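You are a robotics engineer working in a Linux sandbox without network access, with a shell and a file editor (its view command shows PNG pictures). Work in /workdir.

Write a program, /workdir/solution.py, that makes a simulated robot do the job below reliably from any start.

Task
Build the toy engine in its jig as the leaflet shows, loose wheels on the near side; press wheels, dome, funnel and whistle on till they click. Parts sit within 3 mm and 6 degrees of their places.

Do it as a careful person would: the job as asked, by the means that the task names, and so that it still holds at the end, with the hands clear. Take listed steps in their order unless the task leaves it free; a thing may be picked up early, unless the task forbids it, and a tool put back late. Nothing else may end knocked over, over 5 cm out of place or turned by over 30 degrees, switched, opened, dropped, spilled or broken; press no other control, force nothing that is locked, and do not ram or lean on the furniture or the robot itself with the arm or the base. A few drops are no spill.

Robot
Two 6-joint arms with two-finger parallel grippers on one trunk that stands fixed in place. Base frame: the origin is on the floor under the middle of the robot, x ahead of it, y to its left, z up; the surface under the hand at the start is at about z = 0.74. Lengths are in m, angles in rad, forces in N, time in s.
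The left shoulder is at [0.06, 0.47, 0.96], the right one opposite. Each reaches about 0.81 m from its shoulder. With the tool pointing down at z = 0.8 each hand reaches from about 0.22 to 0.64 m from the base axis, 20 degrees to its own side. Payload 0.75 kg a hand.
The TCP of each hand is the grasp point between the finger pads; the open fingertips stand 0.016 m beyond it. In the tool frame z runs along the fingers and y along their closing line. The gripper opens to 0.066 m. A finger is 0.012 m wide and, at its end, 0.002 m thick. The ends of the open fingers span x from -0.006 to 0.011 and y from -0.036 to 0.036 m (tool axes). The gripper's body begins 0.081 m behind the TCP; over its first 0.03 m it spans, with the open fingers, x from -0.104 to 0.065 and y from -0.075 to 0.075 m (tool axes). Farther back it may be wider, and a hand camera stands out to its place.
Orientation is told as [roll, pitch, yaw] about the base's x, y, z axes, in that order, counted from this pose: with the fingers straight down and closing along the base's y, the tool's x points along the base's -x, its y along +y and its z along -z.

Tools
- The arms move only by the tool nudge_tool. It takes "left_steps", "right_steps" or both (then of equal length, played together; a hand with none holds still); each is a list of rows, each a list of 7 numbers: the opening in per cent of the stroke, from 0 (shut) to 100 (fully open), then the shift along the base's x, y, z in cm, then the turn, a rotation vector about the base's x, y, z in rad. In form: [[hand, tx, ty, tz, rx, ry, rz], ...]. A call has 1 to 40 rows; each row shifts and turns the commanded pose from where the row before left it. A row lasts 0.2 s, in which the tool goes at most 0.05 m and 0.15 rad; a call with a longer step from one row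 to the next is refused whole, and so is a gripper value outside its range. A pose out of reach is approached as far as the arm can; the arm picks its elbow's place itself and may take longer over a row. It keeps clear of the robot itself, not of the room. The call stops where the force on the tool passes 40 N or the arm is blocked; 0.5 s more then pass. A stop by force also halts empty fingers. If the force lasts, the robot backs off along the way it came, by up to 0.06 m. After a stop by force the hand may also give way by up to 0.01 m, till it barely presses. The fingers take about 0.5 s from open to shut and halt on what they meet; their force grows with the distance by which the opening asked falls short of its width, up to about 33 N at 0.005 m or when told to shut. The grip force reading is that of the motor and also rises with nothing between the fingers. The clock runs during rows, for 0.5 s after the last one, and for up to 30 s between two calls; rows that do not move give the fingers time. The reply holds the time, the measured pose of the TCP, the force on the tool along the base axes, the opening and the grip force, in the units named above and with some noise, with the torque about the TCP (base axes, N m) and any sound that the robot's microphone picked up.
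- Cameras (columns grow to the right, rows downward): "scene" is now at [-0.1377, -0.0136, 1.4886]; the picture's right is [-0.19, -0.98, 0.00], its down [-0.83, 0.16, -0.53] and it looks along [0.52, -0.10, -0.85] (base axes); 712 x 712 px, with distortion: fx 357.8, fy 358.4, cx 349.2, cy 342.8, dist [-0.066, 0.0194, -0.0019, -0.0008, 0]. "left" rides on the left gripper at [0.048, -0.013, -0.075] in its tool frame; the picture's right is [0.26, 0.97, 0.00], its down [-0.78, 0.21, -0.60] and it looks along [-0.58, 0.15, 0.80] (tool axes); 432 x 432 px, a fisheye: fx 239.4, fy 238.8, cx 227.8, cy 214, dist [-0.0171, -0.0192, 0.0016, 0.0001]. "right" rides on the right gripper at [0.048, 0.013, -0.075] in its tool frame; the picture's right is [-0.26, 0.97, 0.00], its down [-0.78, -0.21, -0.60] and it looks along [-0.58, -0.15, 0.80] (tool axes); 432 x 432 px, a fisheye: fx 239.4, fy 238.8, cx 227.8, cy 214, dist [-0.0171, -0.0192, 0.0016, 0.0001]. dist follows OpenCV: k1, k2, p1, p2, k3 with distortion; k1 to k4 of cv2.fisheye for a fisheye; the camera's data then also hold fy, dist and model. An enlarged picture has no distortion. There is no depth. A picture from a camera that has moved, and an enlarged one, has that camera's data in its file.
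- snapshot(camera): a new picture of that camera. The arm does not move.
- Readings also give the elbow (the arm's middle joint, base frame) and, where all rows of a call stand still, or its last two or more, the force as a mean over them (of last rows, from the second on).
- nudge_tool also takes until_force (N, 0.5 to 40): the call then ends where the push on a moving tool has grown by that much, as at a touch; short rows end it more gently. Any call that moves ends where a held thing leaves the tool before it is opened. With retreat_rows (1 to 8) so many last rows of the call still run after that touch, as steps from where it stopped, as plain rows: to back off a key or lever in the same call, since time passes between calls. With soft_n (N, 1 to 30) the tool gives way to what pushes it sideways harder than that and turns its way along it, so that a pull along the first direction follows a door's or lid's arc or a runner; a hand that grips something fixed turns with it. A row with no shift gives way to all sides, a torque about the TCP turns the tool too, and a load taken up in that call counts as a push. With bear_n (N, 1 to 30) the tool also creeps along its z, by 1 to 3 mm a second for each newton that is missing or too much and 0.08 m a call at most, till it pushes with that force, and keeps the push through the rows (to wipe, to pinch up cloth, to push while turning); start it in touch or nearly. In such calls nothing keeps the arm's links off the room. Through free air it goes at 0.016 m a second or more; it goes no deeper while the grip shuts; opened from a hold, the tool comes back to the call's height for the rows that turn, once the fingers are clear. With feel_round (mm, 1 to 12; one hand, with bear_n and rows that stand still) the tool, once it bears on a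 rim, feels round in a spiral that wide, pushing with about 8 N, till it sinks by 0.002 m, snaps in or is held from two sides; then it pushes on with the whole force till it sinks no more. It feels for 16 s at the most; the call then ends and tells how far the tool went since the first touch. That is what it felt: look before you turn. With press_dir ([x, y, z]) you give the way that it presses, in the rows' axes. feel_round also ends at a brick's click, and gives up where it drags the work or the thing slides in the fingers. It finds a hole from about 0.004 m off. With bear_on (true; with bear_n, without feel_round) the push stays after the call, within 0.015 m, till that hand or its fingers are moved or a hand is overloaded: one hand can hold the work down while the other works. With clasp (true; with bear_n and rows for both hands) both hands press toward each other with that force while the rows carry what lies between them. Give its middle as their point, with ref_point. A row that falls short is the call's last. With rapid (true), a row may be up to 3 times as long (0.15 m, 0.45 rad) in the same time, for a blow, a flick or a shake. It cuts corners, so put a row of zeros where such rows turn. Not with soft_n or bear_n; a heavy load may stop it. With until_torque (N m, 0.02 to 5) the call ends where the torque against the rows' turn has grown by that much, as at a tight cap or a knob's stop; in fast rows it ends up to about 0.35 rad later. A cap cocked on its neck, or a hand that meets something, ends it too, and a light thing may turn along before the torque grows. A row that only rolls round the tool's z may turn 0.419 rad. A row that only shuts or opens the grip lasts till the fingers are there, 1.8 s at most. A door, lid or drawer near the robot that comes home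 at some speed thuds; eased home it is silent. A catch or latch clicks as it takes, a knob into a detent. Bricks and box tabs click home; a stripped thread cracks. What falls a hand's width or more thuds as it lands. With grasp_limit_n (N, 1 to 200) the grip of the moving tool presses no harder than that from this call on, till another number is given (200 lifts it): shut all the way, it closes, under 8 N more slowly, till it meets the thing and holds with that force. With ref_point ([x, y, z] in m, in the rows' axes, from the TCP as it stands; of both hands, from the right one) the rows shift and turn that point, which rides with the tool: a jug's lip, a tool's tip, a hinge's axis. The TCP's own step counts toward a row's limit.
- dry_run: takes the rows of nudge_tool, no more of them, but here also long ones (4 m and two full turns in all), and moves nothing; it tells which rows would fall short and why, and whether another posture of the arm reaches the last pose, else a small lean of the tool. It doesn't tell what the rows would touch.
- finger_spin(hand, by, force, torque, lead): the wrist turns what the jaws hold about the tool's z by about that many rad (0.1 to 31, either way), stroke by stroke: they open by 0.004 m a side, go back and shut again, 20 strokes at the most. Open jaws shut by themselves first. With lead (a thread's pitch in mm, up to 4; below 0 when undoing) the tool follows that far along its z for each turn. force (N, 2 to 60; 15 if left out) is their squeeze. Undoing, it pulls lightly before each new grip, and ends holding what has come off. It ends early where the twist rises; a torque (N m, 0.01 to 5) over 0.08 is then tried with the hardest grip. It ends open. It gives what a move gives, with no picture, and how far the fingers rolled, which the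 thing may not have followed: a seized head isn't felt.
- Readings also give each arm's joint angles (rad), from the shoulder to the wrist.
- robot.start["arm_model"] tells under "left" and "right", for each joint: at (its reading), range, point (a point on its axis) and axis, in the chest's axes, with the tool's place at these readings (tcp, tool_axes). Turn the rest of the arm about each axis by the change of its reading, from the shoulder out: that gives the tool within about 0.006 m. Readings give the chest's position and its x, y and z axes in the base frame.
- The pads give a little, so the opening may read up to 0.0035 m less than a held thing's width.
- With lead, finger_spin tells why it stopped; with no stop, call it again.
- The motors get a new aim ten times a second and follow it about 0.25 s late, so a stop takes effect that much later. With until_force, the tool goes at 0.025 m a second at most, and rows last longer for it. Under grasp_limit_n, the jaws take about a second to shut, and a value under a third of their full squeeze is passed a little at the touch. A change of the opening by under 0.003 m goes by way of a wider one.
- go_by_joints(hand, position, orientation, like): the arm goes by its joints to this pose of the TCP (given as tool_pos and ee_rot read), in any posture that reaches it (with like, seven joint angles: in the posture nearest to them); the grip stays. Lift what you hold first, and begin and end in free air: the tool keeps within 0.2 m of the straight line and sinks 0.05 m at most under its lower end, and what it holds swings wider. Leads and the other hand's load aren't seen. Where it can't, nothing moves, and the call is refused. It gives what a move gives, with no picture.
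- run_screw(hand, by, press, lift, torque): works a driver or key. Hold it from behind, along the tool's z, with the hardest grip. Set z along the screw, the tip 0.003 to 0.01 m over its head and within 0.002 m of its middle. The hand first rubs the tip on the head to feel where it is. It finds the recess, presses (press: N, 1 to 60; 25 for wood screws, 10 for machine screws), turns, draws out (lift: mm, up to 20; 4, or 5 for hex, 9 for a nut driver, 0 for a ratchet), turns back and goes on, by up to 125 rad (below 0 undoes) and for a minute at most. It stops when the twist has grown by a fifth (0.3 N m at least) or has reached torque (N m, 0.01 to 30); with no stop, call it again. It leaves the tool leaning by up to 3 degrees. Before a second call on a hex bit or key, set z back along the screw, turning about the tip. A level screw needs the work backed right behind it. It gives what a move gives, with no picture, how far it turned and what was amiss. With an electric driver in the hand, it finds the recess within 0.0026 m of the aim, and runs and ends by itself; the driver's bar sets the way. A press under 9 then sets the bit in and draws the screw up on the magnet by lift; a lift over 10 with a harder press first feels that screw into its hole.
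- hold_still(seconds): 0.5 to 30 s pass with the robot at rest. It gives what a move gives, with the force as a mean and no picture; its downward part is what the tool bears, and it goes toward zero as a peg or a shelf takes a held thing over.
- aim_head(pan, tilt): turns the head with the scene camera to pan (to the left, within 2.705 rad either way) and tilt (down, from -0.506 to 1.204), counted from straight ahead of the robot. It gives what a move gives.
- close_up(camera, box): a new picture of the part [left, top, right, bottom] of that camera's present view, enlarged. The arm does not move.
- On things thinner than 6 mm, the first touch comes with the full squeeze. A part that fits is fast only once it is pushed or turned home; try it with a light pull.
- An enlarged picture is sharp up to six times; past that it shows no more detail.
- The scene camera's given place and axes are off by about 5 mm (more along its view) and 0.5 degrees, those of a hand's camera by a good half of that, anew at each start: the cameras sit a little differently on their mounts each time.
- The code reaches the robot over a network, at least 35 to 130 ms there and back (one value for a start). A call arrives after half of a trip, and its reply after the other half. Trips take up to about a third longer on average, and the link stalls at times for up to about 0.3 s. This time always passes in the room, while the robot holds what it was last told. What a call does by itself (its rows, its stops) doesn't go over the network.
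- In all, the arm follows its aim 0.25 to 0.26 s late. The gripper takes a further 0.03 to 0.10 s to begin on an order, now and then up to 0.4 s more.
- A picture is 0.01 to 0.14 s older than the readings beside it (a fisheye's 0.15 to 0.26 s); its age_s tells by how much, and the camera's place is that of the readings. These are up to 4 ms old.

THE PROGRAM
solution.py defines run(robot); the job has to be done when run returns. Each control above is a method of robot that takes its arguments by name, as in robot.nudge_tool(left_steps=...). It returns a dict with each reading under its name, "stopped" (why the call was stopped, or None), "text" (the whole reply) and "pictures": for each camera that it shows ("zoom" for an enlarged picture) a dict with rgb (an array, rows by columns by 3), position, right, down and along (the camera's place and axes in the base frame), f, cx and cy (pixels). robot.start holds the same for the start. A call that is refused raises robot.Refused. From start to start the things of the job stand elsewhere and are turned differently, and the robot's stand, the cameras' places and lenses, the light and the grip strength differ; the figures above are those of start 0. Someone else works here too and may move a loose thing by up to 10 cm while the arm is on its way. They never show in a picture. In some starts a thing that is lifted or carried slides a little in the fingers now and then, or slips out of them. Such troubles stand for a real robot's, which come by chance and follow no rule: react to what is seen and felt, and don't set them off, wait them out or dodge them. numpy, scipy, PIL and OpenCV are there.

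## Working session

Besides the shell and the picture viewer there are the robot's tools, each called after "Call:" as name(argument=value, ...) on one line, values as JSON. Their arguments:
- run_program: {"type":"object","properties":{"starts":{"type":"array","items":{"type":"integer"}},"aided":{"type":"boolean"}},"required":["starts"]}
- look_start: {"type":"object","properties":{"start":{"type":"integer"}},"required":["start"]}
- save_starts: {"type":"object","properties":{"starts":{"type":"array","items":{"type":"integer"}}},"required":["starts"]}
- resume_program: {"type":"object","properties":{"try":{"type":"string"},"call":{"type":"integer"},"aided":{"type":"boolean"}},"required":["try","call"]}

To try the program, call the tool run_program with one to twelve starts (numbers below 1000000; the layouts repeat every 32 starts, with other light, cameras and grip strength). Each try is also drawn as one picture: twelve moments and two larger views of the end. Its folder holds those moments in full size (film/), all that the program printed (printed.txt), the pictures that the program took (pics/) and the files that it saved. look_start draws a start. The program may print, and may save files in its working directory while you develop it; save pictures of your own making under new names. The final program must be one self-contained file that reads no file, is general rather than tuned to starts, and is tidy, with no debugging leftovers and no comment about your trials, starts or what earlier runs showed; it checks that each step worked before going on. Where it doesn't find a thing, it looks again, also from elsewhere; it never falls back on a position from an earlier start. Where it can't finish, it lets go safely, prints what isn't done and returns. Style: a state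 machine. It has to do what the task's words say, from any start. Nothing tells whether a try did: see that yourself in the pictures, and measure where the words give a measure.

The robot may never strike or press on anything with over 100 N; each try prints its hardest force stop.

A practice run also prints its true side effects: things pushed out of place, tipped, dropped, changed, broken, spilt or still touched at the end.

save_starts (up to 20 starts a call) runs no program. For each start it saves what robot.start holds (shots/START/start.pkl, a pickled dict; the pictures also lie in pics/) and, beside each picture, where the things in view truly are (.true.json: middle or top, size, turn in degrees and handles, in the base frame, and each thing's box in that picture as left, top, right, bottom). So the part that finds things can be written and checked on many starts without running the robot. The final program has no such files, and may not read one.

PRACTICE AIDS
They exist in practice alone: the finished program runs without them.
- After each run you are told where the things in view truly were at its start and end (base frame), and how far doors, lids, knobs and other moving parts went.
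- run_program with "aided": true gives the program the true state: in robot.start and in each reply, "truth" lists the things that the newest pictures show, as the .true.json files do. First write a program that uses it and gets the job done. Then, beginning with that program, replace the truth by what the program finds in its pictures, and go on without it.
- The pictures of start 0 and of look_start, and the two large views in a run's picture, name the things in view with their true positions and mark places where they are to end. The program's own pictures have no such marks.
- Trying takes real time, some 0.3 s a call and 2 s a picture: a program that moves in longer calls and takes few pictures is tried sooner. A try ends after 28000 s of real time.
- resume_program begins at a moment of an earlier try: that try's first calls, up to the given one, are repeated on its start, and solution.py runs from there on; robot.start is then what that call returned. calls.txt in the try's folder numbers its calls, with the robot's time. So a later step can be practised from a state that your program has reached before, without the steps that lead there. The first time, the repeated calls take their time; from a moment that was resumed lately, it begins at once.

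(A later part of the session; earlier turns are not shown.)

```bash
cd /workdir; wc -l src/* dev/*; cat runs/031_start5/o.txt | cut -c1-220 | head -150
```

```text
    89 src/a_math.py
   160 src/b_shape.py
   188 src/c_parts.py
   281 src/d_vision.py
   303 src/e_arm.py
   180 src/f_world.py
   415 src/g_plan.py
   158 src/h_eyes.py
   304 src/i_hands.py
   109 src/j_job.py
     9 dev/an5.py
    12 dev/an6.py
    10 dev/an7.py
    73 dev/base0.py
     5 dev/build.py
    49 dev/col.py
    13 dev/col2.py
    11 dev/col3.py
     6 dev/col4.py
   100 dev/dbg.py
    24 dev/det.py
    13 dev/det2.py
    12 dev/e1.py
    24 dev/e10.py
    26 dev/e11.py
    12 dev/e12.py
     9 dev/e13.py
    11 dev/e14.py
    14 dev/e15.py
    13 dev/e16.py
    20 dev/e17.py
    12 dev/e18.py
    19 dev/e19.py
    17 dev/e2.py
     9 dev/e20.py
     3 dev/e21.py
    29 dev/e3.py
    22 dev/e4.py
    22 dev/e5.py
    27 dev/e6.py
    22 dev/e7.py
     6 dev/e8.py
    27 dev/e9.py
    36 dev/fitjig.py
    20 dev/fr.py
    20 dev/fr2.py
    21 dev/fr3.py
    18 dev/kin.py
    51 dev/kin2.py
    17 dev/kin3.py
    22 dev/kin4.py
    35 dev/lib.py
    77 dev/meas.py
    29 dev/mfing.py
    26 dev/mfing2.py
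    22 dev/mfing3.py
    14 dev/mfing4.py
    26 dev/mjig.py
    11 dev/mk.py
    17 dev/mont.py
    44 dev/mparts.py
    44 dev/plan_test.py
   217 dev/sk.py
    34 dev/tip.py
  3669 total
   0 START call 0 real 0
   8   survey missing [] fallen []
   8 CALIBRATE call 11 real 25
  32   engine v10 0.97/225 [ 0. -0.  0.]
  42   engine v11 0.99/113 [ 0.  -0.1  0.1]
  48   engine v12 0.95/227 [ 0.1 -0.3 -0.5]
  58   engine v13 0.96/170 [-0.   0.2 -0. ]
  66   engine v14 0.95/137 [ 0.   0.2 -0.6]
  71   engine v15 0.95/215 [0.2 0.1 0.4]
  78   engine v16 0.96/216 [-0.6 -0.3 -0. ]
  93   engine v17 0.93/204 [-0. -0.  0.]
  99   engine v18 0.95/160 [ 0.3 -0.2 -0.2]
 105   engine v19 0.96/263 [-0.1  0.2 -0.4]
 112   engine v20 0.88/138 [-0.2 -0.1  0.6]
 122   engine v21 0.96/185 [-0.1 -0.3  0.3]
 128   engine v22 0.92/108 [0.3 0.2 0.1]
 137   engine v23 0.87/167 [ 0.2  0.1 -0.1]
 137 PLAN s54 [the axle at +52 mm] axle at [274. 429.] left lean 45>45 w 8.0 cost 1.0+1.7 FIT 4s
 137 PICK call 54 real 99
 149   locate axle v24 0.98/39 True [-1.1 -3.1  0.3  0.   0.   0. ]
 151   locate axle v25 0.97/53 True [ 0.3  0.2 -0.1  0.   0.   0. ]
 152   settle n 0 [ 0.  -0.5 -0.5 -5.6  1.5  4.2]
 153   settle n 1 [ 0.1  0.  -0.  -6.3 -0.3  6.7]
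 155   gap 0.0 -> 8.6
 156 FIT call 64 real 109
 165   engine v26 0.94/309 [-0. -0. -0.]
 165   held v26 0.90/20 True [-0.1  0.3  0.2  3.   4.4 -2.4] gap 8.6
 167   engine v27 0.91/282 [-0.1 -0.  -0. ]
 167   held v27 0.85/23 True [ 0.2  0.1  0.  -0.4  2.5 -1.4] gap 8.6
 172   settle n 6 [-0.3 -0.4 -0.3 -4.9  0.1 -2.6]
 176   adv True n 4 end 42.5 miss [  0.6  -1.1 -42.8  -6.4  -2.9  -0.6] lag [-1.1  0.7 -1.6]
 180   adv True n 4 end 14.0 miss [  0.3  -0.2 -13.6   1.7  -2.4   1.3] lag [-0.7 -0.3 -0.1]
 184   adv True n 5 end 6.5 miss [-0.3  0.4 -6.1 -0.4 -0.5 -0.6] lag [-0.4 -1.7  0.7]
 184   adv True n 1 end 3.0 miss [ 0.  -1.  -2.7 -3.4 -0.4 -1.7] lag [-0.4 -0.8  0.4]
 186   adv False n 2 end -6.0 miss [ 2.2 -1.2 -0.1  0.1 -0.2 -1.2] lag [1.5 0.5 0.1]
 188   adv False n 3 end -1.5 miss [-0.5 -0.1  0.1  3.1  4.5 -1.2] lag [2.3 1.4 2.2]
 191   gap 12.0 -> 11.6
 192 INSPECT call 98 real 136
 193   engine v28 0.91/202 [-0.2  0.7  0.3]
 193   axle v28 0.86/90 True tip [-33.3  52.7  34.6] tilt 2.3
 193 PLAN s100 [the axle at +0 mm] axle at [228. 317.] left lean 45>45 w 8.0 cost 1.0+1.7 FIT 3s
 193 PICK call 100 real 141
 204   locate axle v29 0.96/34 True [-0.8 -1.2  0.4  0.   0.   0. ]
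 206   locate axle v30 0.96/56 True [0.3 0.1 0.5 0.  0.  0. ]
 207   settle n 0 [ 0.1  0.5  0.2  2.6  2.4 -2.6]
 211   settle n 4 [ -0.3  -0.5  -0.2 -11.4  -8.8   4.5]
 212   gap 0.0 -> 6.0
 214 FIT call 113 real 152
 222   engine v31 0.92/316 [-0.8  0.8 -0.2]
 222   held v31 0.97/12 True [-1.2  0.4  0.5 -0.8 -2.2  1.9] gap 6.0
 225   engine v32 0.88/286 [-0.8  0.4  0.2]
 225   held v32 1.00/10 True [-0.1  0.4  0.8 -4.3  4.7 -3.9] gap 6.0
 230   settle n 6 [-0.3  1.2 -0.6  6.1  2.2 -2.3]
 232   adv True n 2 end 50.0 miss [ -0.    0.5 -49.3   5.2   1.9  -6.6] lag [ 0.6 -0.9  0.4]
 236   adv True n 5 end 42.5 miss [  0.1   0.4 -41.8  -3.8   1.4   0.7] lag [ 0.5 -1.6  1.1]
 239   adv True n 4 end 14.0 miss [ -0.2   0.2 -14.    1.9  -1.7  -1.3] lag [ 1.8 -0.6  1.6]
 244   adv True n 6 end 6.5 miss [-0.2  0.3 -6.3  0.6  0.7  1.4] lag [ 2.4 -0.3  2.8]
 245   adv True n 1 end 3.0 miss [ 0.3 -0.1 -2.8 -0.3 -0.1  2.4] lag [ 2.2 -0.1  2.6]
 246   adv False n 1 end -6.0 miss [ 0.3 -0.7 -0.6 -1.   0.4  0.2] lag [4.2 0.3 2.8]
 249   adv False n 4 end -1.5 miss [-0.1 -0.5  0.8  0.4  5.5  4.1] lag [5.  1.  5.5]
 252   gap 12.0 -> 12.5
 254 INSPECT call 151 real 183
 255   engine v33 0.83/179 [-0.4 -0.2  0.7]
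 255   axle v33 0.79/97 True tip [-32.9   0.4  35.9] tilt 3.4
 255 PLAN s153 [the axle at -52 mm] axle at [492. 196.] left lean 45>45 w 8.0 cost 1.0+1.7 FIT 2s
 255 PICK call 153 real 186
 265   locate axle v34 0.85/40 True [ 0.5 -2.3 -0.9  0.   0.   0. ]
 268   locate axle v35 0.90/55 True [0.4 0.2 0.  0.  0.  0. ]
 269   settle n 0 [ 0.6  1.2 -0.7 -1.4  0.6 -1. ]
 272   settle n 4 [-0.8 -0.1 -0.4  9.7 -7.9  2.7]
 274   gap 0.0 -> 6.4
 275 FIT call 166 real 196
 284   engine v36 0.88/309 [-0.7 -0.4 -0.1]
 284   held v36 1.00/11 True [-0.3  0.2  2.3 -0.4 -9.9  0.6] gap 6.4
 286   engine v37 0.90/289 [-0.5 -0.5  0. ]
 286   held v37 1.00/11 True [-0.3 -0.2  0.1  1.8 -5.5  5. ] gap 6.4
 288   settle n 2 [-0.   0.1 -0.9  2.5  1.6 -0.8]
 289   adv True n 1 end 50.0 miss [ -0.    0.1 -50.3   1.8   1.4  -0.6] lag [ 0.3 -0.2  0.1]
 294   adv True n 6 end 42.5 miss [  0.    1.4 -42.6   5.6  -0.8  -0.2] lag [ 0.9 -2.1  1.4]
 298   adv True n 5 end 14.0 miss [ -0.3   1.1 -14.4   7.9   3.5   3. ] lag [2.2 0.1 1.3]
 302   adv True n 5 end 6.5 miss [-0.5 -0.3 -6.8  0.8  0.2 -4.8] lag [3.4 1.9 2.6]
 303   adv True n 1 end 3.0 miss [ 0.  -0.2 -1.2  3.6 -0.3 -6.8] lag [3.5 2.1 0.9]
 304   adv False n 1 end -6.0 miss [ 0.4 -0.7  2.2 -1.6 -0.8  9. ] lag [ 5.2  3.2 -1. ]
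 305   adv False n 1 end -1.5 miss [ 0.  -0.6  0.1  5.4  1.7  3.4] lag [5.2 3.4 0.3]
 308   gap 12.0 -> 11.5
 309 INSPECT call 197 real 221
 310   engine v38 0.86/169 [ 0.3 -0.6  0.5]
 310   axle v38 0.79/103 True tip [-33.  -52.9  36.5] tilt 4.0
 310 PLAN s199 [the wheel at +0 mm] wheel at [392. 376.] left lean 36>54 w 44.0 cost 0.6+2.1 FIT 0s
 310 PICK call 199 real 222
 319   locate wheel v39 1.00/55 True [ 0.4 -2.9  0.7  0.   0.   0. ]
 322   locate wheel v40 1.00/70 True [0.1 0.1 0.1 0.  0.  0. ]
 323   settle n 0 [-0.1  0.3 -0.1  1.7  3.  -1.4]
 325   settle n 2 [ 0.6 -0.9  0.2 -5.5 -6.9  2.3]
 326   gap 0.0 -> 41.6
 328 FIT call 210 real 232
 337   engine v41 0.83/215 [ 0.  -0.9  0.2]
 337   held v41 0.96/44 True [-0.1 -0.1 -0.   0.5 14.5 -0.3] gap 41.6
 337   axle v42 0.78/301 True tip [-32.1  -0.   36.8] tilt 4.7
 340   settle n 1 [ 1.  -0.   0.  -1.4 -3.7 -1.6]
 341   bore v44 0.67/118 True tip in wheel [  0.5  -0.1 -10.4] in jig [-32.    0.1  37.1]
 343   bore v46 0.67/143 True tip in wheel [-0.1 -0.3 -6.5] in jig [-31.9   0.1  37.4]
 345   bore v48 0.77/142 True tip in wheel [ 0.9 -0.3 -2.8] in jig [-31.9   0.1  37.3]
 348   bore v50 0.58/202 True tip in wheel [-0.1  0.4 -1.2] in jig [-31.9   0.   37.4]
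 350   bore v52 0.27/196 False tip in wheel [-0.2 -0.2  0.4] in jig [-31.9   0.   37.4]
 350 TROUBLE the axle at +0 mm does not show through the wheel
 350 HALT
 350 END calls 235 views 52 real 257 cpu 39
```

```bash
cd /workdir; cat src/a_math.py src/b_shape.py src/c_parts.py
```

```text
"""Builds the wooden toy engine in its jig, in the order of the leaflet.

The head camera finds the jig and the parts. Every grasp and every fitting is then steered by the
camera on the hand, which matches the outlines of the jig, the parts and its own fingers.
Lengths are in metres unless a table says millimetres; poses are 4 x 4 matrices.
"""
import functools
import itertools
from collections import Counter

import cv2
import numpy as np
from scipy.spatial import ConvexHull, cKDTree
from scipy.spatial.distance import cdist

MM = 1e-3
DEG = np.pi / 180
X, Y, Z = np.eye(3)
HANDS = ("left", "right")


# ----------------------------------------------------------------------------- poses

def unit(v):
    v = np.asarray(v, float)
    return v / np.maximum(np.linalg.norm(v, axis=-1, keepdims=True), 1e-12)


def rot(vector):
    return cv2.Rodrigues(np.asarray(vector, float))[0]


def rotvec(matrix):
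    sine = 0.5 * np.array([matrix[2, 1] - matrix[1, 2], matrix[0, 2] - matrix[2, 0], matrix[1, 0] - matrix[0, 1]])
    angle = np.arctan2(np.linalg.norm(sine), 0.5 * (np.trace(matrix) - 1))
    if angle > 3.1:
        return cv2.Rodrigues(np.ascontiguousarray(matrix))[0].ravel()
    return unit(sine) * angle


def turn_between(a, b):
    """The shortest rotation vector that takes direction a to direction b."""
    axis = np.cross(a, b)
    return unit(axis) * np.arctan2(np.linalg.norm(axis), np.dot(a, b))


def pose(position=(0, 0, 0), rotation=None):
    out = np.eye(4)
    out[:3, 3] = position
    if rotation is not None:
        out[:3, :3] = rotation
    return out


def inv(p):
    return pose(-p[:3, :3].T @ p[:3, 3], p[:3, :3].T)


def apply(p, points):
    return np.asarray(points) @ p[:3, :3].T + p[:3, 3]


def shifted(p, shift):
    return pose(p[:3, 3] + shift, p[:3, :3])


def motion(step, pivot):
    """The rigid motion that turns by step[3:] about the pivot and then shifts by step[:3]."""
    turn = rot(step[3:])
    return pose(pivot - turn @ pivot + step[:3], turn)


def difference(a, b):
    """The shift and rotation vector that lead from pose b to pose a."""
    return np.r_[a[:3, 3] - b[:3, 3], rotvec(a[:3, :3] @ b[:3, :3].T)]


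def stepped(p, step):
    return motion(step, p[:3, 3]) @ p


def norm(v):
    return float(np.linalg.norm(v))


def wrap(angle):
    return (angle + np.pi) % (2 * np.pi) - np.pi


# ----------------------------------------------------------------------------- shapes

SMOOTH, RIDGE, VALLEY = range(3)


class Shape:
    """Edges for matching with a picture, and convex solids for hiding and for collisions.

    The building methods take millimetres."""

    def __init__(self):
        self.ends, self.normals, self.kinds = np.zeros((0, 2, 3)), np.zeros((0, 2, 3)), np.zeros(0, int)
        self.solids, self.corners, self.clouds = [], [], []

    def mesh(self, vertices, faces):
        vertices = np.asarray(vertices, float) * MM
        sides, rows = {}, []
        for face in faces:
            loop = vertices[face]
            normal = np.cross(loop - loop[0], np.roll(loop, -1, 0) - loop[0]).sum(0)
            if norm(normal) > 1e-12:
                for a, b in zip(face, face[1:] + face[:1]):
                    sides[a, b] = unit(normal)
        for (a, b), left in sides.items():
            right = sides.get((b, a))
            if a < b and right is not None and left @ right < 0.9999:
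                convex = np.cross(left, right) @ (vertices[b] - vertices[a]) > 0
                if left @ right < 0.9:
                    rows.append((a, b, left, right, RIDGE if convex else VALLEY))
                elif convex:
                    rows.append((a, b, left, right, SMOOTH))
        self.ends = np.r_[self.ends, [vertices[[r[0], r[1]]] for r in rows]]
        self.normals = np.r_[self.normals, [r[2:4] for r in rows]]
        self.kinds = np.r_[self.kinds, [r[4] for r in rows]]
        return self

    def solid(self, points):
        points = np.asarray(points, float).reshape(-1, 3) * MM
        hull = ConvexHull(points)
        self.solids.append(np.unique(hull.equations.round(6), axis=0))
        self.corners.append(points[hull.vertices])
        spacing = max(4 * MM, np.ptp(points, axis=0).max() / 25)
        cloud = np.concatenate([points[hull.vertices]] + [np.linspace(a, b, int(norm(b - a) / spacing) + 2) for face in points[hull.simplices]
                                                          for a, b in itertools.combinations(face, 2)])
        self.clouds.append(np.r_[cloud[np.unique((cloud / spacing).round(), axis=0, return_index=True)[1]], points[hull.vertices]])
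        return self

    def box(self, x, y, z):
        return self.solid(list(itertools.product(x, y, z)))

    def keep_edges(self, kept):
        self.ends, self.normals, self.kinds = self.ends[kept], self.normals[kept], self.kinds[kept]

    def loft(self, rings, solid=True):
        """Joins rings of points, each counter-clockwise as seen from the last one."""
        n = len(rings[0])
        faces = [list(range(n))[::-1], [(len(rings) - 1) * n + i for i in range(n)]]
        for k, i in itertools.product(range(len(rings) - 1), range(n)):
            faces.append([k * n + i, k * n + (i + 1) % n, (k + 1) * n + (i + 1) % n, (k + 1) * n + i])
        self.mesh(np.concatenate(rings), faces)
        return self.solid(rings) if solid else self

    def slab(self, x, y, z, corner=0.0, bevel=0.0):
        """A box over the given ranges, with cut upright corners and bevelled top and bottom edges."""
        def ring(height, inset):
            (x0, x1), (y0, y1) = (x[0] + inset, x[1] - inset), (y[0] + inset, y[1] - inset)
            c = corner - 0.586 * inset
            if corner == 0:
                return np.array([(x0, y0, height), (x1, y0, height), (x1, y1, height), (x0, y1, height)])
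            return np.array([(a, b, height) for a, b in ((x0 + c, y0), (x1 - c, y0), (x1, y0 + c), (x1, y1 - c),
                                                         (x1 - c, y1), (x0 + c, y1), (x0, y1 - c), (x0, y0 + c))])
        levels = [(z[0], bevel), (z[0] + bevel, 0), (z[1] - bevel, 0), (z[1], bevel)] if bevel else zip(z, (0, 0))
        return self.loft([ring(*level) for level in levels])

    def prism(self, outline, x, solid=True):
        """An outline in (y, z), counter-clockwise, drawn out over a range of x."""
        return self.loft([np.array([(end, a, b) for a, b in outline]) for end in x], solid)

    def lathe(self, profile, at=(0, 0), pieces=None):
        """A profile of (radius, z) from the bottom up; pieces are the index ranges of its convex parts."""
        self.loft([circle(radius, height, at, 36) for radius, height in profile], solid=False)
        for first, last in pieces or [(0, len(profile) - 1)]:
            self.solid([circle(radius, height, at, 16) for radius, height in profile[first:last + 1]])
        return self

    def mark(self, loop, normal):
        """A closed line on a flat face: the rim of a hole or of a painted spot."""
        loop = np.asarray(loop, float) * MM
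        self.ends = np.r_[self.ends, np.stack([loop, np.roll(loop, -1, 0)], 1)]
        self.normals = np.r_[self.normals, np.tile(normal, (len(loop), 2, 1))]
        self.kinds = np.r_[self.kinds, [RIDGE] * len(loop)]
        return self

    def holes(self, radius, places, bottom, top):
        for at in places:
            self.mark(circle(radius, top, at), Z).mark(circle(radius, bottom, at), -Z)
        return self


def circle(radius, height, at=(0, 0), count=24):
    angles = np.arange(count) * 2 * np.pi / count
    return np.c_[at[0] + radius * np.cos(angles), at[1] + radius * np.sin(angles), np.full(count, height)]


class Body:
    """A shape at a pose."""

    def __init__(self, shape, place, colour=None):
        self.shape, self.pose, self.colour = shape, place, colour

    def hides(self, eye, points, skin=0.25 * MM):
        """Which of the points the body hides from the eye."""
        back = inv(self.pose)
        eye, points = apply(back, eye), apply(back, points)
        rays = points - eye
        directions, hidden = unit(rays), np.zeros(len(points), bool)
        for planes, corners in zip(self.shape.solids, self.shape.corners):
            centre = corners.mean(0)
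            miss = np.linalg.norm(np.cross(directions, centre - eye), axis=1)
            near = np.flatnonzero(~hidden & (miss < np.linalg.norm(corners - centre, axis=1).max()))
            if len(near):
                height = planes[:, :3] @ eye + planes[:, 3] + skin
                slope = rays[near] @ planes[:, :3].T
                crossing = -height / np.where(np.abs(slope) < 1e-12, 1e-12, slope)
                enter = np.where(slope < 0, crossing, 0).max(1)
                leave = np.where(slope >= 0, crossing, 1).min(1)
                hidden[near] = np.maximum(enter, 0) < np.minimum(leave, 1)
        return hidden


class Cluster:
    """The solids of some bodies with points on their edges, for measuring distances."""

    def __init__(self, bodies):
        self.planes = [planes @ inv(body.pose) for body in bodies for planes in body.shape.solids]
        self.clouds = [apply(body.pose, cloud) for body in bodies for cloud in body.shape.clouds]
        self.corners = np.concatenate([apply(body.pose, corners) for body in bodies for corners in body.shape.corners])
        self.centres = np.array([(cloud.min(0) + cloud.max(0)) / 2 for cloud in self.clouds])
        self.radii = np.array([np.linalg.norm(cloud - centre, axis=1).max() for cloud, centre in zip(self.clouds, self.centres)])

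    def outside(self, solid, points):
        """How far each point lies outside one of the solids, at the least."""
        return (self.planes[solid][:, :3] @ points.T + self.planes[solid][:, 3:]).max(0)

    def distances(self, points):
        return np.min([self.outside(solid, points) for solid in range(len(self.planes))], axis=0)

    def clearance(self, other, place, limit):
        """The distance, up to the limit, to another cluster that is put at a pose."""
        centres, back = apply(place, other.centres), inv(place)
        gaps = cdist(self.centres, centres) - self.radii[:, None] - other.radii
        for mine in np.flatnonzero(gaps.min(1) < limit):
            near = np.flatnonzero((gaps[mine] < limit) & (self.outside(mine, centres) - other.radii < limit))
            if len(near):
                own = apply(back, self.clouds[mine])
                limit = min([limit, self.outside(mine, apply(place, np.concatenate([other.clouds[k] for k in near]))).min()]
                            + [other.outside(k, own).min() for k in near])
        return limit


# ----------------------------------------------------------------------------- the engine's parts

TABLE = 0.74
SLOTS = (52, 0, -52)
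AXLE_HEIGHT = 33


def jig_shape():
    """The jig with the chassis in it. The engine runs along y, with the tall peg at the plus end."""
    outline = [(-119, 22), (119, 22), (119, 38), (102, 38), (102, 58)]
    for y in SLOTS:
        outline += [(y + 8, 58), (y + 8, 39), (y + 5.5, 39), (y + 5.5, 28),
                    (y - 5.5, 28), (y - 5.5, 39), (y - 8, 39), (y - 8, 58)]
    shape = Shape().prism(outline + [(-102, 58), (-102, 38), (-119, 38)], (-20, 20), solid=False)
    shape.slab((-20, 20), (-119, 119), (0, 22)).box((-20, 20), (-119, 119), (22, 28))
    for lower, upper in (((-119, -57.5), (-102, -60)), ((-46.5, -5.5), (-44, -8)),
                         ((5.5, 46.5), (8, 44)), ((57.5, 119), (60, 102))):
        shape.box((-20, 20), lower, (27, 38)).box((-20, 20), upper, (37, 58))
    for y, top in ((78, 154), (26, 97.6), (-26, 122.2), (-78, 122.2)):
        shape.lathe([(5, 57), (5, top - 2.2), (3.5, top)], (0, y))
    for end in (1, -1):
        shape.lathe([(3.9, 37), (3.9, 51), (2.6, 53)], (0, end * 110.5))
        shape.slab((-30.1, 30.1), sorted((end * 120, end * 150)), (0, 31)).mark(circle(2.9, 31.3, (0, end * 135.3)), Z)
        for side in (1, -1):
            shape.slab(sorted((side * 21, side * 30.1)), sorted((end * 95, end * 119)), (0, 31))
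    return shape


def drum_shape(length, holes):
    """A lying cylinder, flat at the top and the bottom."""
    angles = np.linspace(-1, 1, 9) * np.arcsin(22 / 25)
    side = 25 * np.c_[np.cos(angles), np.sin(angles)]
    return Shape().prism(np.r_[side, -side] + (0, 22), (-length / 2, length / 2)).holes(5.5, holes, 0, 44)


def cab_shape():
    shape = Shape().slab((-26, 26), (-26, 26), (0, 66), corner=2).holes(5.5, [(0, 0)], 0, 66)
    window = circle(11.2, 26, (0, 46.5))[:, [2, 0, 1]]
    for quarter in range(4):
        turn = rot(Z * quarter * np.pi / 2)
        shape.mark(window @ turn.T, turn @ X)
    return shape


def wheel_shape():
    return Shape().lathe([(20, 0), (22, 2), (22, 10), (20, 12)])


WHEEL_FACE = Shape().holes(9.5, [(0, 0)], 0, 12).holes(5.2, [(0, 0)], 0, 12)


class Grip:
    """Where the pads can close on a part, in mm: on a point that the fingertips pass by depth.

    A band of two heights in place of the point's z lets the fingertips go down to the band's far end."""

    def __init__(self, point, closing, width, depth, cost=0.0):
        self.across, self.band = np.array(point[:2]) * MM, np.atleast_1d(point[2]) * MM
        self.closing, self.width, self.depth, self.cost = closing, width * MM, depth * MM, cost

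    def point(self, lean):
        below = self.depth * abs(np.cos(lean)) + 5.5 * MM * abs(np.sin(lean))
        if len(self.band) == 1 or abs(np.cos(lean)) < 0.3:
            return np.r_[self.across, self.band.mean()]
        return np.r_[self.across, self.band[0] + below if np.cos(lean) > 0 else self.band[1] - below]


class Kind:
    """A kind of part, as it stands upright on the origin.

    turns: in how many turns about z it looks the same (0 for round parts); flips: whether also upside down.
    sides: the directions that can point down once it has fallen over."""

    def __init__(self, name, pieces, turns, flips, grips, sides):
        self.name, self.pieces, self.round, self.flips, self.grips = name, pieces, turns == 0, flips, grips
        self.colour = pieces[0][1]
        self.corners = np.concatenate([corners for shape, _ in pieces for corners in shape.corners])
        self.height = self.corners[:, 2].max()
        self.middle = Z * self.height / 2
        self.turns = turns or 24
        self.symmetries = np.array([pose(rotation=rot(Z * 2 * np.pi * k / self.turns)) for k in range(self.turns)])
        if flips:
            self.symmetries = np.r_[self.symmetries, self.symmetries @ pose(Z * self.height, rot(X * np.pi))]
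        self.rests = [np.eye(4)] + [self.resting(pose(rotation=rot(turn_between(unit(side + 1e-6 * X), -Z)))) for side in sides]

    def resting(self, place):
        """The same turn, with the middle above the origin and the lowest point on it."""
        return shifted(place, -np.r_[apply(place, self.middle)[:2], apply(place, self.corners)[:, 2].min()])

    def bodies(self, place):
        return [Body(shape, place, colour) for shape, colour in self.pieces]


AXLE = Kind("axle", [(wheel_shape(), "red"),
                     (Shape().lathe([(5, 11), (5, 54), (4, 54.01), (4, 65), (3, 66)], pieces=[(0, 1), (2, 4)]), "wood")],
            0, False, [Grip((0, 0, 62.5), Y, 8, 4), Grip((0, 0, 40), Y, 10, 5)], [X + 0.32 * Z])
WHEEL = Kind("wheel", [(wheel_shape().holes(9.5, [(0, 0)], 0, 12).holes(5, [(0, 0)], 0, 12), "red")],
             0, False, [Grip((0, 0, (2.5, 9.5)), Y, 44, 4)], [X, Z])
KEEPER = Kind("keeper", [(Shape().slab((-7.4, 7.4), (-19.8, 19.8), (0, 18.8), corner=0.6, bevel=0.6), "walnut")], 2, True,
              [Grip((0, 0, (11, 19)), Y, 39.6, 2), Grip((0, 0, 10), Y, 39.6, 3), Grip((0, 0, 10), X, 14.8, 3)]
              + [Grip((0, y, (11, 19)), X, 14.8, 2, abs(y) / 40) for y in (0, 12, -12)], [X, Y])
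BEAM = Kind("buffer beam", [(Shape().slab((-8, 8), (-29, 29), (0, 19.6), corner=1.5).holes(4.4, [(0, 0)], 0, 19.6), "yellow")], 2, True,
            [Grip((0, 0, 10), Y, 58, 3)] + [Grip((0, y, 10), X, 16, 2, abs(y) / 25) for y in (0, 26, -26)], [X, Y])
PLATE = Kind("footplate", [(Shape().slab((-120, 120), (-29, 29), (0, 10), corner=3)
                            .holes(5.5, [(x, 0) for x in (-78, -26, 26, 78)], 0, 10), "walnut")], 2, True,
             [Grip((x, 0, (2, 8)), Y, 58, 3, (x / 40) ** 2) for x in (0, 20, -20, 40, -40, 65, -65, 95, -95)], [Y])
BOILER = Kind("boiler", [(drum_shape(102, [(-26, 0), (26, 0)]), "green")], 2, True,
              [Grip((x, 0, 22), Y, 50, 8, (x / 45) ** 2) for x in (0, 20, -20, 38, -38)], [X, Y])
SMOKEBOX = Kind("smokebox", [(drum_shape(52, [(0, 0)]), "black")], 2, True, [Grip((0, 0, 22), Y, 50, 8), Grip((0, 0, 26), X, 52, 3)], [X, Y])
CAB = Kind("cab", [(cab_shape(), "blue")], 4, False, [Grip((0, 0, z), Y, 52, 3) for z in (33, 52)], [X, Z])
ROOF = Kind("roof", [(Shape().lathe([(29, 0), (29, 6), (12, 10)]).holes(5.5, [(0, 0)], 0, 10), "white")],
            0, False, [Grip((0, 0, (1.6, 7)), Y, 58, 3)], [X, Z])
WHISTLE = Kind("whistle", [(Shape().lathe([(9.8, 0), (9.8, 13), (5, 15), (5, 19), (7.5, 21), (7.5, 22), (3, 27)],
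                                          pieces=[(0, 2), (3, 6)]), "red")],
               0, False, [Grip((0, 0, (2.5, 12)), Y, 19.6, 4)], [X])
DOME = Kind("dome", [(Shape().lathe([(14, 0), (14, 12), (13.2, 15.5), (11.6, 18.7), (9.2, 21.4), (5, 23.4), (1, 24)]), "yellow")],
            0, False, [Grip((0, 0, (2.5, 13)), Y, 28, 4)], [X, Z])
FUNNEL = Kind("funnel", [(Shape().lathe([(11.5, 0), (11.2, 11), (10, 24), (16.8, 38), (16.8, 42)], pieces=[(0, 2), (2, 4)]), "black")],
              0, False, [Grip((0, 0, 39), Y, 33.6, 5), Grip((0, 0, (3, 14)), Y, 23, 4)], [X - 0.14 * Z, Z])
CAPS = (DOME, FUNNEL, WHISTLE)


class Step:
    """One part's place in the jig's frame, in mm, with its turn in quarters.

    catches: how far from that place it meets a peg or a rim on its way in. It keeps aside
    by so much on that way, and it is let go short of its place."""

    def __init__(self, kind, position, turn, catches, aside=0 * X, short=0):
        self.kind, self.place, self.aside = kind, pose(np.array(position) * MM, rot(turn * np.pi / 2)), aside * MM
        self.catches, self.short, self.entry = np.array(catches) * MM, short * MM, -X if kind is WHEEL else Z
        self.y = self.place[1, 3]

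    def __str__(self):
        return f"the {self.kind.name} at {self.y / MM:+.0f} mm"


STEPS = ([Step(AXLE, (32, y, AXLE_HEIGHT), -Y, [47, 11], aside=3 * X) for y in SLOTS]
         + [Step(WHEEL, (-22, y, AXLE_HEIGHT), -Y, [12]) for y in sorted(SLOTS, key=abs)]
         + [Step(KEEPER, (0, y, 39), Z, [19], short=9.5) for y in SLOTS]
         + [Step(BEAM, (0, y, 38), Z, [20, 15], aside=0.8 * np.sign(y) * Y) for y in (110.5, -110.5)]
         + [Step(PLATE, (0, 0, 58), Z, [96, 64.2, 39.6]), Step(BOILER, (0, 0, 68), Z, [54.2, 29.6]),
            Step(SMOKEBOX, (0, -78, 68), Z, [54.2, 44]), Step(CAB, (0, 78, 68), Z, [86, 44]), Step(ROOF, (0, 78, 134), Z, [20]),
            Step(DOME, (0, -26, 112), Z, [10.2]), Step(FUNNEL, (0, -78, 112), Z, [10.2]), Step(WHISTLE, (0, 78, 144), Z, [10])])


def last_step(kind):
    return [step for step in STEPS if step.kind is kind][-1]


JIG = jig_shape()
LEAFLET = Shape().loft([np.array([(lean, -210, z), (back, -210, z), (back, 210, z), (lean, 210, z)])
                        for lean, back, z in ((0, 170, 0), (160, 170, 255))])
APRON = Shape().box((-160, 60), (-110, 110), (0, 30))
STAND = Shape().box((-400, 185), (-700, 700), (600, 840))


# ----------------------------------------------------------------------------- the hand's shape

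FULL_GAP = 0.066
PAD_MIDDLE, FINGERTIP = 3.4 * MM, 15.5 * MM


def finger_shape(side):
    """One finger, with the end of its pad at y = 0. The pads lean together toward the tips."""
    levels = [(-74, -22, 18, 8, 31), (-50, -27, 29, 6.5, 30), (-30, -18.7, 17.4, 4.84, 22.2), (15.5, -1.6, 8.5, 0, 1.45)]
    rings = [np.array([(x0, side * y0, z), (x1, side * y0, z), (x1, side * y1, z), (x0, side * y1, z)])[::side]
             for z, x0, x1, y0, y1 in levels]
    shape = Shape().loft(rings[2:])
    shape.keep_edges(shape.ends[:, :, 2].max(1) > 0)
    return shape.solid(rings[1:3]).solid(rings[:2])


def palm_shape():
    """The rail, the two camera housings and the wrist."""
    shape = Shape().box((-24, 22), (-75, 75), (-103, -73)).box((20, 66), (-25, 25), (-94, -72))
    shape.solid([(x, y, z) for y in (-23, 23) for x, z in ((-20, -100), (-63, -112), (-103, -95), (-113, -118), (-74, -138), (-20, -138))])
    return shape.box((-24, 24), (-34, 34), (-230, -100))


FINGERS = {side: finger_shape(side) for side in (1, -1)}
PALM = palm_shape()


def finger_bodies(tool, gap):
    return [Body(shape, tool @ pose(Y * side * gap / 2), "black") for side, shape in FINGERS.items()]
```

```bash
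cd /workdir; cat src/d_vision.py 
```

```text
# ----------------------------------------------------------------------------- pictures

# The colours of each material from shade to glare, in a picture whose mat has the colour MAT.
MAT = np.array([100.0, 110.0, 106.0])
PALETTE = {
    "mat": [(46, 52, 48), (62, 70, 65), (82, 90, 86), (94, 107, 106), (110, 117, 112), (111, 126, 126), (132, 146, 144)],
    "wood": [(84, 62, 36), (120, 94, 60), (131, 114, 86), (173, 143, 108), (165, 150, 122), (206, 193, 167), (235, 225, 205)],
    "walnut": [(28, 16, 6), (46, 26, 5), (86, 55, 28), (95, 67, 46), (104, 80, 66), (139, 125, 124), (185, 182, 188)],
    "red": [(60, 10, 3), (96, 18, 5), (173, 52, 36), (163, 67, 59), (170, 100, 96)],
    "yellow": [(80, 62, 4), (133, 108, 3), (198, 166, 27), (206, 176, 66), (179, 161, 86)],
    "green": [(6, 36, 10), (14, 59, 15), (30, 90, 42), (66, 130, 83), (114, 162, 136)],
    "blue": [(2, 26, 64), (16, 52, 93), (43, 99, 176), (102, 139, 202), (74, 96, 125)],
    "white": [(156, 164, 170), (175, 195, 207), (210, 213, 218), (235, 244, 251)],
    "black": [(6, 9, 10), (16, 14, 9), (21, 18, 25), (41, 37, 41), (49, 48, 55), (83, 87, 97), (120, 124, 138)],
}
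COLOURS = list(PALETTE)


def tone(rgb):
    """Colour coordinates in which shade counts for little."""
    total = rgb.sum(-1) + 45
    return np.stack([(rgb[..., 0] - rgb[..., 1]) / total, (rgb[..., 1] - rgb[..., 2]) / total,
                     0.075 * np.log(total)], -1).astype(np.float32)


def colour_table():
    """The chance of each material for every colour on a grid of 64 levels a channel."""
    levels = np.arange(64) ** 2 / 11.0
    colours = np.stack(np.meshgrid(levels, levels, levels, indexing="ij"), -1).reshape(-1, 3)
    gaps = np.stack([cKDTree(tone(np.concatenate([np.linspace(a, b, 12) for a, b in zip(ramp, ramp[1:])]))).query(tone(colours))[0]
                     for ramp in PALETTE.values()])
    weights = np.exp((gaps.min(0) - gaps) / (0.004 + 1.0 / (colours.sum(1) + 45)))
    return (weights / weights.sum(0)).astype(np.float32)


COLOUR_TABLE = colour_table()


class View:
    """A picture with its lens and the pose at which its camera is believed to be."""

    def __init__(self, picture):
        left, _, right = np.linalg.svd(np.c_[picture["right"], picture["down"], picture["along"]])
        self.pose = self.given = pose(picture["position"], left @ right)
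        self.image = cv2.GaussianBlur(np.asarray(picture["rgb"], np.float32), (0, 0), 0.7)
        self.size = np.array(self.image.shape[1::-1])
        self.focal = np.array([picture["f"], picture.get("fy", picture["f"])])
        self.centre = np.array([picture["cx"], picture["cy"]])
        self.fisheye = picture.get("model") == "fisheye"
        self.dist = np.asarray(picture.get("dist", np.zeros(5)), float)
        self.mat, self.codes, self.chances, self.fingers = MAT, None, {}, []

    def ride(self, arm):
        """Takes the camera's pose, and the fingers in front of it, from an arm."""
        self.pose, self.fingers = arm.calibration.camera(arm.hand, arm.q)[0], finger_bodies(arm.tool, arm.gap)

    @property
    def eye(self):
        return self.pose[:3, 3]

    def project(self, points):
        x, y, z = np.moveaxis((np.asarray(points) - self.eye) @ self.pose[:3, :3], -1, 0)
        k = self.dist
        if self.fisheye:
            across = np.maximum(np.hypot(x, y), 1e-9)
            angle = np.arctan2(across, z)
            scale = angle * np.polyval([k[3], k[2], k[1], k[0], 1], np.minimum(angle, 1.5) ** 2) / across
            return np.stack([x * scale, y * scale], -1) * self.focal + self.centre
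        a, b = x / np.maximum(z, 1e-3), y / np.maximum(z, 1e-3)
        r2 = a * a + b * b
        scale = 1 + k[0] * r2 + k[1] * r2 * r2
        return np.stack([a * scale + 2 * k[2] * a * b + k[3] * (r2 + 2 * a * a),
                         b * scale + k[2] * (r2 + 2 * b * b) + 2 * k[3] * a * b], -1) * self.focal + self.centre

    def shows(self, pixels, margin=4):
        inside = ((pixels > margin) & (pixels < self.size - 1 - margin)).all(-1)
        if self.fisheye:
            inside &= np.linalg.norm(pixels - self.centre, axis=-1) < 0.93 * self.focal[0]
        return inside

    def balance(self, points, guess=None):
        """Takes the colour of the mat from points that mostly lie on it."""
        pixels = self.project(points)
        colours = sample(self.image, pixels[self.shows(pixels)])
        colours = colours[colours.sum(1) > 90]
        if guess is not None and len(colours):
            colours = colours[np.linalg.norm((tone(colours) - tone(guess)) * (1, 1, 0.6), axis=1) < 0.05]
        self.mat = np.median(colours, 0) if len(colours) > 30 else MAT if guess is None else guess
        self.codes, self.chances = None, {}

    def chance(self, colour, blur=0.0):
        """For each pixel, the chance that it shows this material."""
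        if self.codes is None:
            levels = np.sqrt(self.image * (11 * MAT / self.mat).astype(np.float32)).round().clip(0, 63).astype(np.int32)
            self.codes = (levels[..., 0] * 64 + levels[..., 1]) * 64 + levels[..., 2]
        if (colour, blur) not in self.chances:
            self.chances[colour, blur] = (cv2.GaussianBlur(self.chance(colour), (0, 0), blur) if blur
                                          else COLOUR_TABLE[COLOURS.index(colour)][self.codes])
        return self.chances[colour, blur]


def sample(image, pixels):
    """Reads an image between its pixels."""
    count = int(np.prod(pixels.shape[:-1]))
    flat = np.zeros((-(-max(count, 1) // 1024) * 1024, 2), np.float32)
    flat[:count] = pixels.reshape(-1, 2)
    values = cv2.remap(image, flat.reshape(-1, 1024, 2), None, cv2.INTER_LINEAR, borderMode=cv2.BORDER_REPLICATE)
    return values.reshape((-1,) + image.shape[2:])[:count].reshape(pixels.shape[:-1] + image.shape[2:])


class Outline:
    """The points on the edges of some bodies that a view should show."""

    def __init__(self, view, bodies, hiders, moved, spacing=4.0):
        self.view = view
        eye = apply(inv(moved), view.eye)
        points, tangents, outward, rim, colours = (np.concatenate(column) for column in
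                                                   zip(*(self.trace(body, eye, moved, spacing) for body in bodies)))
        keep = view.shows(view.project(apply(moved, points)))
        for body in bodies:
            keep[keep] = ~body.hides(eye, points[keep])
        for body in hiders:
            keep[keep] = ~body.hides(view.eye, apply(moved, points[keep]), skin=-0.8 * MM)
        points, tangents, outward, rim, colours = (column[keep] for column in (points, tangents, outward, rim, colours))
        beside = points + outward * (2.5 / view.focal[0]) * np.linalg.norm(points - eye, axis=1, keepdims=True)
        beyond = eye + unit(beside - eye) * 1.5
        for body, start, ends in [(b, eye, beyond) for b in bodies] + [(b, view.eye, apply(moved, beyond)) for b in hiders]:
            alike = rim & (colours == COLOURS.index(body.colour))
            if alike.any():
                rim[alike] = ~body.hides(start, ends[alike], skin=0)
        self.points, self.tangents, self.outward, self.rim, self.colours = points, tangents, outward, rim, colours

    def trace(self, body, eye, moved, spacing):
        """Points, directions and outward sides of the body's edges; rims are where it ends in the picture."""
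        shape, turn = body.shape, body.pose[:3, :3]
        sight = apply(inv(body.pose), eye) - shape.ends.mean(1)
        facing = np.einsum("ekj,ej->ek", shape.normals, sight) > 0
        rim = (facing[:, 0] != facing[:, 1]) & (shape.kinds != VALLEY)
        edges = np.flatnonzero(rim | (facing.all(1) & (shape.kinds != SMOOTH)))
        ends = apply(body.pose, shape.ends[edges])
        lengths = np.linalg.norm(np.diff(self.view.project(apply(moved, ends)), axis=1)[:, 0], axis=1)
        total = np.r_[0, np.cumsum(np.minimum(lengths, 600))]
        marks = np.arange(spacing / 2, total[-1], spacing)
        which = np.searchsorted(total, marks) - 1
        share = ((marks - total[which]) / np.diff(total)[which])[:, None]
        points = ends[which, 0] * (1 - share) + ends[which, 1] * share
        tangents = unit(ends[which, 1] - ends[which, 0])
        outward = unit(np.cross(tangents, eye - points))
        outward *= np.where((outward * (shape.normals[edges[which]].sum(1) @ turn.T)).sum(1) < 0, -1, 1)[:, None]
        return points, tangents, outward, rim[edges[which]], np.full(len(points), COLOURS.index(body.colour))

    def linearise(self, moved, pivot, spread):
        """Pixels, outward normals, and how the pixels move with each column of the spread."""
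        points, turn = apply(moved, self.points), moved[:3, :3]
        pixels = self.view.project(points)
        slopes = np.stack([self.view.project(points + 1e-5 * axis) - pixels for axis in (X, Y, Z)], -1) / 1e-5
        along = unit(np.einsum("nij,nj->ni", slopes, self.tangents @ turn.T))
        normals = np.c_[along[:, 1], -along[:, 0]]
        normals *= np.sign(np.einsum("ni,nij,nj->n", normals, slopes, self.outward @ turn.T))[:, None]
        speeds = spread[:3].T[None] + np.cross(spread[3:].T[None], (points - apply(moved, pivot))[:, None])
        return pixels, normals, np.einsum("nij,nkj->nik", slopes, speeds)

    def own_colour(self, pixels, blur=0.0, among=slice(None)):
        """The chance, at some pixels for each point, of that point's own material."""
        colours, out = self.colours[among], np.zeros(pixels.shape[:-1], np.float32)
        for colour in np.unique(colours):
            out[colours == colour] = sample(self.view.chance(COLOURS[colour], blur), pixels[colours == colour])
        return out

    def contrast(self, pixels, normals, blur, among):
        """How well the two sides of each point differ: by its material on a rim, else by any colour."""
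        inner, outer = pixels - normals * (1.5 + blur), pixels + normals * (1.5 + blur)
        if self.rim[among].all():
            return self.own_colour(inner, blur, among) - self.own_colour(outer, blur, among)
        step = np.linalg.norm(sample(self.view.image, pixels - normals * 1.2) - sample(self.view.image, pixels + normals * 1.2), axis=-1)
        return step / (step + 12)

    def edges(self, pixels, normals, reach):
        """Where edges of the picture cross each normal, and how well each suits the point."""
        steps = np.arange(-reach - 3, reach + 3.1, 0.5)
        line = pixels[:, None] + normals[:, None] * steps[:, None]
        along = np.c_[-normals[:, 1], normals[:, 0]][:, None] * 1.5
        values = sum(sample(self.view.image, line + k * along) for k in (-1, 0, 1)) * (MAT / self.view.mat / 3)
        slope = np.linalg.norm(values[:, 6:-4] - values[:, 4:-6], axis=2)
        before, here, after = slope[:, :-2], slope[:, 1:-1], slope[:, 2:]
        peak = (here > before) & (here >= after) & (here > 2.5)
        offsets = steps[6:-6] + np.where(peak, 0.25 * (before - after) / np.minimum(before - 2 * here + after, -1e-6), 0)
        own = self.own_colour(line)
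        inside, outside = np.maximum(own[:, :-12], own[:, 3:-9]), np.minimum(own[:, 12:], own[:, 9:-3])
        suits = np.where(self.rim[:, None], 0.1 + 0.9 * (0.25 + 0.75 * inside) * (1 - outside),
                         0.1 + 0.4 * np.maximum(inside, outside))
        return offsets, np.where(peak, here / (here + 8), 0) * suits


class Match:
    """The rigid motion that lays the outlines of some bodies onto what the views show.

    The columns of spread are the likely motions about the pivot, one standard deviation each.
    Rims lead the match, unless it is plain: then all edges count, as for wood in front of wood."""

    def __init__(self, views, bodies, hiders, pivot, spread, plain=False):
        self.views, self.bodies, self.hiders, self.plain = views, bodies, hiders, plain
        self.pivot, self.spread = np.asarray(pivot, float), spread
        self.amounts = np.zeros(spread.shape[1])
        self.information = np.eye(spread.shape[1])
        self.score, self.count = 0.0, 0
        outlines = self.outlines()
        if sum(self.leading(outline).sum() for outline in outlines) >= 8:
            if self.search(outlines):
                outlines = self.outlines()
            self.refine(outlines, 7, (1.5, 1.2) if plain else (3.0, 2.5, 2.0, 1.5))
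            self.refine(self.outlines(), 4, (1.5, 1.2, 1.0, 0.8, 0.8))

    @property
    def motion(self):
        return motion(self.spread @ self.amounts, self.pivot)

    @property
    def covariance(self):
        return self.spread @ np.linalg.inv(self.information) @ self.spread.T

    def outlines(self):
        return [Outline(view, self.bodies, self.hiders, self.motion, 2.0 if self.plain else 4.0) for view in self.views]

    def leading(self, outline):
        return outline.rim | self.plain

    def search(self, outlines):
        """Tries many motions against the blurred colours, narrowing in on the best."""
        random, size = np.random.default_rng(0), len(self.amounts)
        doubt, searched = np.eye(size), False
        for _ in range(9):
            parts = []
            for outline in outlines:
                rims = np.flatnonzero(self.leading(outline))
                rims = rims[::len(rims) // 160 + 1]
                parts.append([outline, rims] + [column[rims] for column in outline.linearise(self.motion, self.pivot, self.spread)])
            width = np.median(np.concatenate([np.linalg.norm(part[4] @ doubt, axis=(1, 2)) for part in parts]))
            if width < (0.8 if self.plain else 2.0):
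                break
            blur = float(2 ** np.clip(np.floor(np.log2(width / 3)), 0, 3))
            tries = random.standard_normal((900, size)) @ doubt.T * 1.2
            merit = -0.004 * ((self.amounts + tries) ** 2).sum(1)
            for outline, rims, pixels, normals, speeds in parts:
                contrast = outline.contrast(pixels[:, None] + np.einsum("nik,tk->nti", speeds, tries), normals[:, None], blur, rims)
                merit += contrast.sum(0) / sum(len(part[1]) for part in parts)
            best = tries[np.argsort(-merit)[:25]]
            centre = best[:8].mean(0)
            doubt = np.linalg.cholesky((best - centre).T @ (best - centre) / len(best) + 0.04 * doubt @ doubt.T)
            self.amounts, searched = self.amounts + centre, True
        return searched

    def refine(self, outlines, reach, widths):
        """Draws the outline to the nearest suitable edges, with a narrowing tolerance in pixels."""
        rows = []
        for outline in outlines:
            pixels, normals, speeds = outline.linearise(self.motion, self.pivot, self.spread)
            rows.append((np.einsum("ni,nik->nk", normals, speeds), *outline.edges(pixels, normals, reach), self.leading(outline)))
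        slopes, offsets, strengths, rim = (np.concatenate(column) for column in zip(*rows))
        if not rim.any():
            return
        start = self.amounts
        for width in widths:
            misses = offsets - (slopes @ (self.amounts - start))[:, None]
            pulls = strengths * np.exp(-0.5 * (misses / width) ** 2)
            total = pulls.sum(1)
            weights = total / (total + 0.12) * np.where(rim, 1, 0.6)
            trust = weights / (0.5 * width) ** 2 / max(1, weights.sum() / 60)
            self.information = slopes.T @ (slopes * trust[:, None]) + np.eye(len(start))
            pull = slopes.T @ (trust * (pulls * misses).sum(1) / (total + 1e-9)) - self.amounts
            self.amounts = self.amounts + np.linalg.solve(self.information, pull)
        found = (strengths * np.exp(-0.5 * (misses / 1.2) ** 2)).max(1)
        self.score, self.count = float(np.minimum(found[rim] / 0.35, 1).mean()), int(rim.sum())


def spread_of(shift, turn):
    """Likely motions from standard deviations along and about the axes; zero rules a motion out."""
    sizes = np.r_[np.broadcast_to(shift, 3), np.broadcast_to(turn, 3)]
    return np.diag(sizes)[:, sizes > 0]
```

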